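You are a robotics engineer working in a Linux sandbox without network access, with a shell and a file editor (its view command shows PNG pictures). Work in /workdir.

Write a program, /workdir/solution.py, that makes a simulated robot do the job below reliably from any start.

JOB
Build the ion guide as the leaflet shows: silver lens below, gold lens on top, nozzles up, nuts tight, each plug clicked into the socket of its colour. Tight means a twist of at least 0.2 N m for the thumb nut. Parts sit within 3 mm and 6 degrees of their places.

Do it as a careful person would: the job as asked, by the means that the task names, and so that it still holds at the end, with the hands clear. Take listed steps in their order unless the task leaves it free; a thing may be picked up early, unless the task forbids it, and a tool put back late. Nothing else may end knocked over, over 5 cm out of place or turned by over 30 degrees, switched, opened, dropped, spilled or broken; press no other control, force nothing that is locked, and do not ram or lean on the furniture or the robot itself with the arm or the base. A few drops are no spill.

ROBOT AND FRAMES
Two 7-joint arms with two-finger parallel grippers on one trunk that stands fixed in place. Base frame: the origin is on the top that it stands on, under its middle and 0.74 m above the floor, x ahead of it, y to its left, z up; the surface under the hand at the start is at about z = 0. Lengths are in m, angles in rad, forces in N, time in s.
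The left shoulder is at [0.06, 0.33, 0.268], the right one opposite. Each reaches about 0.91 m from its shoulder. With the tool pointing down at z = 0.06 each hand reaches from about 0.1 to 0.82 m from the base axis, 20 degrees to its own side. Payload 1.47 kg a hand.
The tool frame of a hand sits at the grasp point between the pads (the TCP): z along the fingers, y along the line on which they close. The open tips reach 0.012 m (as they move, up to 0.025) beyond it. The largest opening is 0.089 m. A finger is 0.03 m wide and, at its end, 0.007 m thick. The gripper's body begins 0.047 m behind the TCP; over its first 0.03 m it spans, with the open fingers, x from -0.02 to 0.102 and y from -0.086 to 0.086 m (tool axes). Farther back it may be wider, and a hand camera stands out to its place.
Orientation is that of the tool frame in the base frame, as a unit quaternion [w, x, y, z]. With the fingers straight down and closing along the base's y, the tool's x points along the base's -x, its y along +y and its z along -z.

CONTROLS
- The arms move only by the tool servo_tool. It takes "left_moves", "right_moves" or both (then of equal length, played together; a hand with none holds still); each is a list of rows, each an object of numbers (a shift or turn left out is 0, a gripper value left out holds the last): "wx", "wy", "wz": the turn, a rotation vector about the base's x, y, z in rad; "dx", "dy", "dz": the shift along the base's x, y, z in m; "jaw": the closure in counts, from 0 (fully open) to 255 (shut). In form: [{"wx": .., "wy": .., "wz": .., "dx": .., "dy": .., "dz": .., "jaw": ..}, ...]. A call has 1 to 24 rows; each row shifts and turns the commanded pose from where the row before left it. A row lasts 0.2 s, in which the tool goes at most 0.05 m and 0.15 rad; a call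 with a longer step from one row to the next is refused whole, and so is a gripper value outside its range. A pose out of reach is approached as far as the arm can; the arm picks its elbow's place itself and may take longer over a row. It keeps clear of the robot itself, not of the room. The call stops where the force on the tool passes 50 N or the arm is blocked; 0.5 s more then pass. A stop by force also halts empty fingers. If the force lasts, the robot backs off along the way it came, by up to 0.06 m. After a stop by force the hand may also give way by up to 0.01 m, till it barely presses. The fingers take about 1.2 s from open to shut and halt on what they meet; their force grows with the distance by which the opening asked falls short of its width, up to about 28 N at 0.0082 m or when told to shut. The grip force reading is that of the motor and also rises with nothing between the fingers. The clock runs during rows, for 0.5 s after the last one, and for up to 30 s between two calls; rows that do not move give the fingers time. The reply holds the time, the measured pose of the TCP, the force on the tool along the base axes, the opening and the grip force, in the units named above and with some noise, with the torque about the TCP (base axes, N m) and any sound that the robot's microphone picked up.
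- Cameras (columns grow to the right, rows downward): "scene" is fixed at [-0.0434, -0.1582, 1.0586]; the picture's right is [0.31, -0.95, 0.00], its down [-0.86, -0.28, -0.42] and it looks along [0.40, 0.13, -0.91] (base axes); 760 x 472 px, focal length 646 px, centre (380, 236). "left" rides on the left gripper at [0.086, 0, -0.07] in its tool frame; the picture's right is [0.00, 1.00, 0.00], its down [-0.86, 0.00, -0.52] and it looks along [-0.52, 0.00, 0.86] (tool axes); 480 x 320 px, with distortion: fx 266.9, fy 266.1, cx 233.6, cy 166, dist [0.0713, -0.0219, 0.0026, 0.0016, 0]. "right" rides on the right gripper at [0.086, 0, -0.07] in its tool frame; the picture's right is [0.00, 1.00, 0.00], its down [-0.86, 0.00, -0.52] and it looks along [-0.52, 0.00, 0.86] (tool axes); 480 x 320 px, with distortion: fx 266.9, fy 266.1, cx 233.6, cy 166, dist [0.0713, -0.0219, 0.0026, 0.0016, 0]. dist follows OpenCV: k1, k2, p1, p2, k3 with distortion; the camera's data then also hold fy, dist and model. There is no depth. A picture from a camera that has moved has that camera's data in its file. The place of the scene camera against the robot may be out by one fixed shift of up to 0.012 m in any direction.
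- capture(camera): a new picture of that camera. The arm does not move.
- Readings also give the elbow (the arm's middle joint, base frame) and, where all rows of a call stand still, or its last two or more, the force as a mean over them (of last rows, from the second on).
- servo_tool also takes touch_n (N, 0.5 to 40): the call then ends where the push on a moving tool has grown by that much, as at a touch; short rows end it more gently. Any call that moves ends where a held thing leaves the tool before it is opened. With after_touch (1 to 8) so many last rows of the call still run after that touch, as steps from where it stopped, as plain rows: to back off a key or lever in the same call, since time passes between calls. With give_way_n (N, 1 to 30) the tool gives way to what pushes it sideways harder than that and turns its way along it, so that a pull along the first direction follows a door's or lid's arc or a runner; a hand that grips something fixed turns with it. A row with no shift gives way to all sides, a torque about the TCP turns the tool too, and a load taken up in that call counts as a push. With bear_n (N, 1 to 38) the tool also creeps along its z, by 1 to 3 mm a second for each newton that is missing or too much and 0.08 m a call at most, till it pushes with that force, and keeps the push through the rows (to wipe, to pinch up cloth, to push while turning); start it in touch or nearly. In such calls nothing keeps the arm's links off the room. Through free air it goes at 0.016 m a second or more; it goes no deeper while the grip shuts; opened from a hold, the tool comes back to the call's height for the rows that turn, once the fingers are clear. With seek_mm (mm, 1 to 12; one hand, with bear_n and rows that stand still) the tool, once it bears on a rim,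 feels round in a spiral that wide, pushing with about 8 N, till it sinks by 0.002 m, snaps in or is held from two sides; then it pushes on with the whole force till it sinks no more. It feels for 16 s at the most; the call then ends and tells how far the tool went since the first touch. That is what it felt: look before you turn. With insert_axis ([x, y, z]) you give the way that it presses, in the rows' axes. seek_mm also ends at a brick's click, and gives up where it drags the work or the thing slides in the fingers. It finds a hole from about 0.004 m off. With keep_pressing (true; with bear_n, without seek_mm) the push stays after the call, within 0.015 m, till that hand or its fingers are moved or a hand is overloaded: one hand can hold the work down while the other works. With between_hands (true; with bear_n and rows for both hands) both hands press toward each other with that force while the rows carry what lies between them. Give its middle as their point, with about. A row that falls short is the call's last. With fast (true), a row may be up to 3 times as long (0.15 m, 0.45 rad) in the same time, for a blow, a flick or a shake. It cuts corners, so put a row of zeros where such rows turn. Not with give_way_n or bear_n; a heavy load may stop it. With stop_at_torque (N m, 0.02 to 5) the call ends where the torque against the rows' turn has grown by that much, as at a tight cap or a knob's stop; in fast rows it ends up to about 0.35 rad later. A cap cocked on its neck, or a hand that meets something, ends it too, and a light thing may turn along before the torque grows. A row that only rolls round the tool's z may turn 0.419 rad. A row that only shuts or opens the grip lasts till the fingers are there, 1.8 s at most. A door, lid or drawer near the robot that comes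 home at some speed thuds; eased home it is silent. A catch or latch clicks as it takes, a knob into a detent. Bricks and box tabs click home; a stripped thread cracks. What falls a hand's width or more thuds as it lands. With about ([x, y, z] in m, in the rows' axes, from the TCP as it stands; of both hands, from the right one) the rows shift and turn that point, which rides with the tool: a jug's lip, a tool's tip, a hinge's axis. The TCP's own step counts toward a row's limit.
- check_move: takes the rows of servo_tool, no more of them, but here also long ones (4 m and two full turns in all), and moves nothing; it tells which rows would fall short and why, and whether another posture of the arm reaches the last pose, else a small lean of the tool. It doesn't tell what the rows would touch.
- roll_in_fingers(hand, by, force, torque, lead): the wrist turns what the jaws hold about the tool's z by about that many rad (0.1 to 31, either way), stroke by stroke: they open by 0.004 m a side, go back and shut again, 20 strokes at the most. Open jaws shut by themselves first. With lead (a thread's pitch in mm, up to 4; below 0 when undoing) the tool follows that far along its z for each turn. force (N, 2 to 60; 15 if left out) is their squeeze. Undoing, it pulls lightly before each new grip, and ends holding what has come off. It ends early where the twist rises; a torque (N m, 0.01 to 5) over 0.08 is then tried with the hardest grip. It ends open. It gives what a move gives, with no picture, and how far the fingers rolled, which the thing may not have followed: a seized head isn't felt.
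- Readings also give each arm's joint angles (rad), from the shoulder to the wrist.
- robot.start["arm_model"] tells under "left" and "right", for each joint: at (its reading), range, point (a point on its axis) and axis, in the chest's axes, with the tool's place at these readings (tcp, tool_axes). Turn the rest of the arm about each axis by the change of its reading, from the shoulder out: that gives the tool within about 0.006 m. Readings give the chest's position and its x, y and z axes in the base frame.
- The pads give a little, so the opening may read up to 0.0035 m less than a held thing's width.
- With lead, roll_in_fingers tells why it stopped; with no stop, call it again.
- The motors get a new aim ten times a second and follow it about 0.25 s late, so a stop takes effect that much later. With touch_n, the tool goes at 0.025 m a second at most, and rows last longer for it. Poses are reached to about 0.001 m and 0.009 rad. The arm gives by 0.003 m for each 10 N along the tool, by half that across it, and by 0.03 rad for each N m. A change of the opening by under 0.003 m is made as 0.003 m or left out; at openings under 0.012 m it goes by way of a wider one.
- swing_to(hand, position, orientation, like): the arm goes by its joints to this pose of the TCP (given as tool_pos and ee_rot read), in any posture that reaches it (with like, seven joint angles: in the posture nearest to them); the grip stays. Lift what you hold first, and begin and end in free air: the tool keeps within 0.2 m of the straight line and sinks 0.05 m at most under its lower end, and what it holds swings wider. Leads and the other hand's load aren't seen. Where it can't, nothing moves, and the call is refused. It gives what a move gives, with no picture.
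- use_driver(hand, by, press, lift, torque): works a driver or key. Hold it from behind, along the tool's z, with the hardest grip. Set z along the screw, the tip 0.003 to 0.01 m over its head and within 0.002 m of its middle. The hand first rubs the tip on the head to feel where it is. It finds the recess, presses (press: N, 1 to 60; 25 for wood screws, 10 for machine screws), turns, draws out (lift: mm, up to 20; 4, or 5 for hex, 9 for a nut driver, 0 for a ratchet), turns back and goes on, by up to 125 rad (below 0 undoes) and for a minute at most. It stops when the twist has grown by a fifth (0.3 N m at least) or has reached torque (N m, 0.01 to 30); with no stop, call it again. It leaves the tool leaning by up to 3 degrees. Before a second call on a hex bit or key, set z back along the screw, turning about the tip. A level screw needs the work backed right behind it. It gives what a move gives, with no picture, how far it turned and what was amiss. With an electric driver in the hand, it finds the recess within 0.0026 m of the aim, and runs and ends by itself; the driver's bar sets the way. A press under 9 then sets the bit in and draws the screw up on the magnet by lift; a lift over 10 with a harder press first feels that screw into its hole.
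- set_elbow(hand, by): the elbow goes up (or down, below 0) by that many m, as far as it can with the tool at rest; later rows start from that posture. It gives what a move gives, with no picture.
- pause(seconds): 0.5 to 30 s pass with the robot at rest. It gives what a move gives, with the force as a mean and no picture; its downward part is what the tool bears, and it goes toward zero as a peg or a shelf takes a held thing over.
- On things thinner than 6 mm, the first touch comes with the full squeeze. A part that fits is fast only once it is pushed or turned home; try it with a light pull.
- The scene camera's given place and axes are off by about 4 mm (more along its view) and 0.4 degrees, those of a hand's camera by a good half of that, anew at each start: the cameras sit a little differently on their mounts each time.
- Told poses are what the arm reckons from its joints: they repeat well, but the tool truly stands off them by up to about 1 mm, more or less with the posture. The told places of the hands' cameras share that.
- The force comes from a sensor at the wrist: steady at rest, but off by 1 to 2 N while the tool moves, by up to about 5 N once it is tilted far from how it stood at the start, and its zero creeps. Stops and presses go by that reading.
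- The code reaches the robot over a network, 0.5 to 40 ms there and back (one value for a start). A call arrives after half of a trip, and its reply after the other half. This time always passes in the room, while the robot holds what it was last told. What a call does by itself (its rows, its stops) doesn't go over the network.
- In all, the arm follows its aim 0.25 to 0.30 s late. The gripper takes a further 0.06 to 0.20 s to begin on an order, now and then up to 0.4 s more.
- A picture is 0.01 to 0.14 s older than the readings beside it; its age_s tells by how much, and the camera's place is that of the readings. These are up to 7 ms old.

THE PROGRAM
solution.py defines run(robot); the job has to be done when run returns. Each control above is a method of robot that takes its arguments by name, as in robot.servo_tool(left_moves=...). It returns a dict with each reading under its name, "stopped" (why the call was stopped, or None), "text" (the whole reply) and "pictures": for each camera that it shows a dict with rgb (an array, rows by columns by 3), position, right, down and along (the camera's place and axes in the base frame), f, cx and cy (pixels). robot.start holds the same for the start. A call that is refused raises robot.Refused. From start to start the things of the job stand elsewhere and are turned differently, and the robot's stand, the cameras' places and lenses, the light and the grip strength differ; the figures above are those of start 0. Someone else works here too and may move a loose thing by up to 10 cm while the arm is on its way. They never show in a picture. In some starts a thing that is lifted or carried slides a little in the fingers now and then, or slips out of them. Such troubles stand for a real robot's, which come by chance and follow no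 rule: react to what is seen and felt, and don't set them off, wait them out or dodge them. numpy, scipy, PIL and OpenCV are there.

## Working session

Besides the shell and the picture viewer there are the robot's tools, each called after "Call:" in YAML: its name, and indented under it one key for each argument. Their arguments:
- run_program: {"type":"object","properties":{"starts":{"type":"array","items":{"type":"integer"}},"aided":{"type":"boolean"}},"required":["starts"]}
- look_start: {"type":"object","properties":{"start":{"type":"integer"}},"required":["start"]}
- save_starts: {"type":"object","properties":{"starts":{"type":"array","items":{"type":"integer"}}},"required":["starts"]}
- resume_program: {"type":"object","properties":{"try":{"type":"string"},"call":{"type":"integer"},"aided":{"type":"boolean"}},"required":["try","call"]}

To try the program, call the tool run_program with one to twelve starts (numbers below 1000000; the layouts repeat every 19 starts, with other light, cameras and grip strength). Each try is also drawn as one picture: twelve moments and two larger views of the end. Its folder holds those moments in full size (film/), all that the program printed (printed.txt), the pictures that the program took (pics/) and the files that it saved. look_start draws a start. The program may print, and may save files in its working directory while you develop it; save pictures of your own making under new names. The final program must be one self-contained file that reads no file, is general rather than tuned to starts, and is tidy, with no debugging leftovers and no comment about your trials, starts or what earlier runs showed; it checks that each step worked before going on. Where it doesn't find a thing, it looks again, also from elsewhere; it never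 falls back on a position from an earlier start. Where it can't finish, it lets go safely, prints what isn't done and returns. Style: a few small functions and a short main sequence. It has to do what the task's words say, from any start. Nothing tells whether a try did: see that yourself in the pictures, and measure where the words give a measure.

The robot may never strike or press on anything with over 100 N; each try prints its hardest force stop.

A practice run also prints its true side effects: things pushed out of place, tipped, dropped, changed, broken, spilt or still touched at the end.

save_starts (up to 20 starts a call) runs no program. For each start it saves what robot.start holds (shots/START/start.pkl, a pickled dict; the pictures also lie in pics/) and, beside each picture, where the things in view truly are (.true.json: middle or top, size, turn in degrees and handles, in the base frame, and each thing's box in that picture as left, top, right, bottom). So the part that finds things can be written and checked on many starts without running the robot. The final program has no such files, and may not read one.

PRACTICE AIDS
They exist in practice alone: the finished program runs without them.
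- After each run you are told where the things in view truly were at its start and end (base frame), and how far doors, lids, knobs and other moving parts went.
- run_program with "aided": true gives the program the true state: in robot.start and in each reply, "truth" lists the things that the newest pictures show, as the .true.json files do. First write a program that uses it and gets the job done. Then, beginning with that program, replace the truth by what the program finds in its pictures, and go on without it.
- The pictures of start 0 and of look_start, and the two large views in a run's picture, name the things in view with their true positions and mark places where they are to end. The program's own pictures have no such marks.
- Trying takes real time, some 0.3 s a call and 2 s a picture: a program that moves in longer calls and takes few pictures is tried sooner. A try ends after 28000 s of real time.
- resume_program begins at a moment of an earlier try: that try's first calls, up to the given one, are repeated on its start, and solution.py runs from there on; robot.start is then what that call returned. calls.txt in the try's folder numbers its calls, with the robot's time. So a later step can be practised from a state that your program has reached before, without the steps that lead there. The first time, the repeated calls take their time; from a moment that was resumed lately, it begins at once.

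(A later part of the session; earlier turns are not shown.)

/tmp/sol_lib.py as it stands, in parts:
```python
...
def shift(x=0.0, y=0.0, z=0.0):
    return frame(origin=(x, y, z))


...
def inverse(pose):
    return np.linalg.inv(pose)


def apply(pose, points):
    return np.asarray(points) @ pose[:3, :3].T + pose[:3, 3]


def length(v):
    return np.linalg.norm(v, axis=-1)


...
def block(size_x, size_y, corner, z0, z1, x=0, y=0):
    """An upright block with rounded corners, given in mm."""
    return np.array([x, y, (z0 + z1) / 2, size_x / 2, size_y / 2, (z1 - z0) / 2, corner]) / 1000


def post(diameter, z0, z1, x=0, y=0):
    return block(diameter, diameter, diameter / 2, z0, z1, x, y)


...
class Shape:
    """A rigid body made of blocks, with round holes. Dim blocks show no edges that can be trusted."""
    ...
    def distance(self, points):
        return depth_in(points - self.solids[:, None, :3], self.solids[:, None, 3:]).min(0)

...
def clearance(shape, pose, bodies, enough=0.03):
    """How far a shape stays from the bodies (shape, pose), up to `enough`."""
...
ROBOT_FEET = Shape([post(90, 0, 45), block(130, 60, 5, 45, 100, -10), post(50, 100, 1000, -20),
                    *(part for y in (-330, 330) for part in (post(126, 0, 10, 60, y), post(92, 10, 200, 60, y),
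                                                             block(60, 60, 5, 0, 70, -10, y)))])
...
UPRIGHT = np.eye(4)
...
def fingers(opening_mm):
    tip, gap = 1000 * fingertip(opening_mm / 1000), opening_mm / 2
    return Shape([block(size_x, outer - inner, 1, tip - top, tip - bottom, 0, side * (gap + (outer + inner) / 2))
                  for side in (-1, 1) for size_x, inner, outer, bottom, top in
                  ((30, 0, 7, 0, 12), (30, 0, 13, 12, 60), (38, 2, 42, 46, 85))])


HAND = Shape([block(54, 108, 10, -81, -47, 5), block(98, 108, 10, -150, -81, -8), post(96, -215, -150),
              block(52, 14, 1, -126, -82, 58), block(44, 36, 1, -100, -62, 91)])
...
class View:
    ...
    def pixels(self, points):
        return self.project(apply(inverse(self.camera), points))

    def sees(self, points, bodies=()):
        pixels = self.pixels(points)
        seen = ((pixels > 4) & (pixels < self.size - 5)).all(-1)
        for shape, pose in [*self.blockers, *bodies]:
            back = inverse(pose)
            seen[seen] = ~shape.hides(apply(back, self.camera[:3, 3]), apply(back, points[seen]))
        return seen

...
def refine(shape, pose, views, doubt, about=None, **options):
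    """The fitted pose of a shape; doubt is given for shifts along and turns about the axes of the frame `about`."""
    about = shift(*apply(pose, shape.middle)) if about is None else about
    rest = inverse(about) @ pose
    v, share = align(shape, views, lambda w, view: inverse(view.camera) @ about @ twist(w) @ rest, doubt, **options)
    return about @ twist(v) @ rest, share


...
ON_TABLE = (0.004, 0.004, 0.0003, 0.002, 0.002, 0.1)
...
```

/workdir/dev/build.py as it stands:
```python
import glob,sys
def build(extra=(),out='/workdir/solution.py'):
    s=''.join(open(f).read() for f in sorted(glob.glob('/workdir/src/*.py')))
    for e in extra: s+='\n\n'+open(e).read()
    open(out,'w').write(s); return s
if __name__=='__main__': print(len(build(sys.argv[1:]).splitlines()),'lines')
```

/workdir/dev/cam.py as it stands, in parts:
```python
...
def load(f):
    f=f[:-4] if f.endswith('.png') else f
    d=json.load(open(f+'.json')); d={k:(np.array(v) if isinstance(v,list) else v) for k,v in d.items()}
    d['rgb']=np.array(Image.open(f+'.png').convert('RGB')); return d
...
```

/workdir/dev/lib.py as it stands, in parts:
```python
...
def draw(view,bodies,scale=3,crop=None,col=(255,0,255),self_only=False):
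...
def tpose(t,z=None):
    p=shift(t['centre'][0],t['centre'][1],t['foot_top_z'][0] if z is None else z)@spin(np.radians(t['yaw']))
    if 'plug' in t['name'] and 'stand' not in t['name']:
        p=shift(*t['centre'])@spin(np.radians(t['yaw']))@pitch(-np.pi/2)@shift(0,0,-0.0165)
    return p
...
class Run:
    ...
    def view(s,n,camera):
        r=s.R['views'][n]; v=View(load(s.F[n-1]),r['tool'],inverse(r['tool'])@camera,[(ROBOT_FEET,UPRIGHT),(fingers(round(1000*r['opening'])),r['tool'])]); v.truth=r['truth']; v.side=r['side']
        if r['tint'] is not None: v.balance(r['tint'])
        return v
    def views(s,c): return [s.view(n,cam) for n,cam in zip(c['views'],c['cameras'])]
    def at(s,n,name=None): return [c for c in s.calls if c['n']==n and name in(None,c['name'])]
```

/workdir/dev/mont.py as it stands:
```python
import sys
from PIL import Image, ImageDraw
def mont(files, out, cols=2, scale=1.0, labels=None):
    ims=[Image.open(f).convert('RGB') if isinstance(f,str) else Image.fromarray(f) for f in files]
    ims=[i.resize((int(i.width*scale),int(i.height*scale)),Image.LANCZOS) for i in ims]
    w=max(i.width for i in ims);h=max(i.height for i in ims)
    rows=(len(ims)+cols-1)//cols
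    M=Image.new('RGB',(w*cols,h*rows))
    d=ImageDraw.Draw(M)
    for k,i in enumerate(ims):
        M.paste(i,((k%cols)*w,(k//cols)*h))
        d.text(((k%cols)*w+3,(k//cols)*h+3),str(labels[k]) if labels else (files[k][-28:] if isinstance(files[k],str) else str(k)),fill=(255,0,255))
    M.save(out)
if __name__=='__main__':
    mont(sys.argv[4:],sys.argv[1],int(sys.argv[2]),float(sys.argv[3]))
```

```bash
cd /workdir && cat > /tmp/a.py <<'E'
exec(open('/workdir/dev/lib.py').read())
import re
G=pickle.load(open('runs/017_start1/guard.pkl','rb'))
print({r['text'] for *_,r in G if 'fall short:' not in r['text']})
for name,be,yaw,tilt,a,u,r in G:
    m=re.search(r'\(row (\d+): ([^;]*); short by ([\d.]+) m',r['text'])
    if not m: print(name,be,round(yaw,1),tilt,r['text'][:60]); continue
    n=int(m[1])
    if n==1 or be>0.5: continue
    t=shift(*(-u*(0.01*(n-1)-float(m[3]))))@a
    pil=np.array([-0.02,0] if name=='mast' else [0.06,-0.33])
    print(name,be,round(yaw,1),tilt,m[2][-14:],'r %.0f'%(1000*length(t[:2,3]-pil)),'hand %.0f fing %.0f'%tuple(1000*clearance(s,t,[(ROBOT_FEET,UPRIGHT)],.2) for s in (HAND,fingers(89))), 'axis',[int(1000*ROBOT_FEET.distance(apply(t,[[0,0,z]]))[0]) for z in (0,-.05,-.1,-.15,-.2)])
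E
python /tmp/a.py | cut -c1-130
```

```text
set()
other 0.3 0 0  the other arm r 181 hand 22 fing 109 axis [119, 134, 134, 134, 138]
other 0.3 0 0.6 e robot's body r 115 hand 11 fing 47 axis [55, 97, 125, 153, 181]
other 0.3 0 0.97 e robot's body r 90 hand 31 fing 31 axis [33, 83, 126, 167, 208]
other 0.3 1.6 0  the other arm r 175 hand 75 fing 43 axis [113, 129, 129, 129, 132]
other 0.3 1.6 0.6 e robot's body r 160 hand 60 fing 28 axis [99, 116, 123, 135, 149]
other 0.3 1.6 0.97 e robot's body r 149 hand 52 fing 19 axis [88, 103, 124, 147, 147]
other 0.3 3.1 0  the other arm r 160 hand 57 fing 89 axis [99, 114, 114, 114, 117]
other 0.3 3.1 -0.6 e robot's body r 88 hand 41 fing 27 axis [32, 70, 98, 126, 154]
other 0.3 3.1 -0.97 e robot's body r 90 hand 70 fing 31 axis [33, 83, 126, 167, 208]
other 0.3 -1.6 0  the other arm r 189 hand 89 fing 57 axis [127, 143, 143, 143, 146]
other 0.3 -1.6 -0.6 e robot's body r 160 hand 60 fing 28 axis [99, 116, 123, 135, 149]
other 0.3 -1.6 -0.97 e robot's body r 149 hand 53 fing 19 axis [88, 103, 124, 147, 147]
mast 0.0 0 0 e robot's body r 144 hand -8 fing 54 axis [70, 69, 75, 105, 119]
mast 0.0 0 0.6 e robot's body r 72 hand -11 fing 11 axis [7, 25, 54, 97, 145]
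mast 0.0 0 -0.6 e robot's body r 212 hand -8 fing 83 axis [137, 108, 81, 75, 74]
mast 0.0 0 0.97 e robot's body r 69 hand 15 fing 9 axis [4, 35, 76, 118, 164]
mast 0.0 1.6 0 e robot's body r 138 hand 9 fing -23 axis [64, 63, 69, 101, 113]
mast 0.0 1.6 0.6 e robot's body r 132 hand 3 fing -24 axis [58, 57, 65, 97, 139]
mast 0.0 1.6 -0.6 e robot's body r 133 hand 4 fing -24 axis [59, 58, 66, 97, 140]
mast 0.0 1.6 0.97 e robot's body r 133 hand 4 fing -13 axis [59, 60, 80, 113, 127]
mast 0.0 1.6 -0.97 e robot's body r 133 hand 6 fing -13 axis [59, 60, 80, 113, 127]
mast 0.0 3.1 0 e robot's body r 91 hand -6 fing 16 axis [21, 16, 34, 66, 66]
mast 0.0 3.1 0.6 e robot's body r 187 hand -4 fing 59 axis [113, 83, 56, 60, 49]
mast 0.0 3.1 -0.6 e robot's body r 70 hand 3 fing 10 axis [5, 23, 52, 96, 143]
mast 0.0 3.1 -0.97 e robot's body r 69 hand 20 fing 9 axis [4, 35, 76, 118, 164]
mast 0.0 -1.6 0 e robot's body r 138 hand 9 fing -23 axis [64, 63, 69, 101, 113]
mast 0.0 -1.6 0.6 e robot's body r 133 hand 4 fing -24 axis [59, 58, 66, 97, 140]
mast 0.0 -1.6 -0.6 e robot's body r 132 hand 3 fing -24 axis [58, 57, 65, 97, 139]
mast 0.0 -1.6 0.97 e robot's body r 133 hand 4 fing -13 axis [59, 60, 80, 113, 127]
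mast 0.0 -1.6 -0.97 e robot's body r 133 hand 6 fing -13 axis [59, 60, 80, 113, 127]
own 0.0 0 0 e robot's body r 196 hand 37 fing 124 axis [134, 150, 150, 150, 152]
own 0.0 0 0.6 e robot's body r 115 hand 11 fing 47 axis [55, 97, 125, 153, 181]
own 0.0 0 0.97 e robot's body r 86 hand 27 fing 28 axis [30, 80, 122, 163, 204]
own 0.0 1.6 0  the shoulder) r 180 hand 80 fing 48 axis [118, 134, 134, 134, 137]
own 0.0 1.6 0.6 e robot's body r 168 hand 68 fing 36 axis [106, 123, 131, 142, 156]
own 0.0 1.6 -0.6 e robot's body r 162 hand 62 fing 30 axis [101, 118, 125, 136, 151]
own 0.0 1.6 0.97 e robot's body r 151 hand 54 fing 21 axis [90, 105, 126, 149, 177]
own 0.0 1.6 -0.97 e robot's body r 151 hand 54 fing 21 axis [90, 105, 126, 149, 177]
own 0.0 3.1 0  the shoulder) r 180 hand 77 fing 108 axis [118, 134, 134, 134, 137]
own 0.0 3.1 -0.6 e robot's body r 84 hand 37 fing 24 axis [29, 66, 94, 122, 150]
own 0.0 3.1 -0.97 e robot's body r 85 hand 65 fing 28 axis [29, 79, 121, 162, 203]
own 0.0 -1.6 0  the shoulder) r 180 hand 80 fing 48 axis [118, 134, 134, 134, 137]
own 0.0 -1.6 0.6 e robot's body r 162 hand 62 fing 30 axis [101, 118, 125, 136, 151]
own 0.0 -1.6 -0.6 e robot's body r 162 hand 62 fing 30 axis [101, 118, 125, 136, 151]
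own 0.0 -1.6 0.97 e robot's body r 151 hand 54 fing 21 axis [90, 105, 126, 149, 177]
own 0.0 -1.6 -0.97 e robot's body r 151 hand 54 fing 21 axis [90, 105, 126, 149, 177]
```

```bash
cd /workdir && cat > /tmp/a.py <<'E'
exec(open('/workdir/dev/lib.py').read())
r=Run('016_start3')
c=r.at(524,'measure')[0]; v=r.views(c)[0]
rack=[t for t in v.truth if t['name']=='rod stand'][0]; P=tpose(rack); print(rack)
sh=Shape([block(186,50,8,0,24)],[post(17,3,24,x) for x in (-69,-23,23,69)])
P,q=refine(sh,P,[v],ON_TABLE); print(q)
ims=[draw(v,[(sh,P)],2)[:640,:960]]
T=[]
for n in sorted(r.R['views'])[-8:]:
    rr=r.R['views'][n]; w=r.view(n,rr['tool']@inverse(v.tool)@v.camera)
    if w.sees(np.array([[.378,-.232,.061]]))[0]:
        px=w.pixels(np.array([[.378,-.232,.061]]))[0]; T.append(cv2.resize(cv2.getRectSubPix(w.rgb.astype(np.uint8),(120,120),tuple(map(float,px))),(320,320),interpolation=cv2.INTER_CUBIC))
        print([t for t in w.truth if t['name']=='pole rod' and t['tilt']>5])
T=(T+[T[0]*0]*3)[:3]
cv2.imwrite('/tmp/v.png',np.vstack([ims[0],np.hstack(T)])[...,::-1])
E
python /tmp/a.py
```

```text
Traceback (most recent call last):
  File "/tmp/a.py", line 4, in <module>
    rack=[t for t in v.truth if t['name']=='rod stand'][0]; P=tpose(rack); print(rack)
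         ~~~~~~~~~~~~~~~~~~~~~~~~~~~~~~~~~~~~~~~~~~~~~~^^^
IndexError: list index out of range
```

View /tmp/v.png

```text
The path /tmp/v.png does not exist. Please provide a valid path.
```

```bash
cd /workdir && sed -i "s/rack=\[t for t in v.truth if t\['name'\]=='rod stand'\]\[0\]; P=tpose(rack); print(rack)/P=[t[1] for t in c['things'] if t[0]=='rack'][0]; print({t['name'] for t in v.truth})/" /tmp/a.py && python /tmp/a.py
```

```text
{'guide flange', 'lens spacer', 'thumb nut', 'pole rod', 'entrance lens', 'exit lens', 'red shorting plug', 'rod yoke'}
0.73353887
[{'name': 'pole rod', 'centre': [0.378, -0.232, 0.061], 'size': [0.016, 0.016, 0.108], 'yaw': -93.0, 'tilt': 31, 'foot_top_z': [0.009, 0.113]}]
[{'name': 'pole rod', 'centre': [0.378, -0.232, 0.061], 'size': [0.016, 0.016, 0.108], 'yaw': -93.0, 'tilt': 31, 'foot_top_z': [0.009, 0.113]}]
[{'name': 'pole rod', 'centre': [0.378, -0.232, 0.061], 'size': [0.016, 0.016, 0.108], 'yaw': -93.0, 'tilt': 31, 'foot_top_z': [0.009, 0.113]}]
[{'name': 'pole rod', 'centre': [0.378, -0.232, 0.061], 'size': [0.016, 0.016, 0.108], 'yaw': -93.0, 'tilt': 31, 'foot_top_z': [0.009, 0.113]}]
[{'name': 'pole rod', 'centre': [0.378, -0.232, 0.061], 'size': [0.016, 0.016, 0.108], 'yaw': -93.0, 'tilt': 31, 'foot_top_z': [0.009, 0.113]}]
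[{'name': 'pole rod', 'centre': [0.378, -0.232, 0.061], 'size': [0.016, 0.016, 0.108], 'yaw': -93.0, 'tilt': 31, 'foot_top_z': [0.009, 0.113]}]
```

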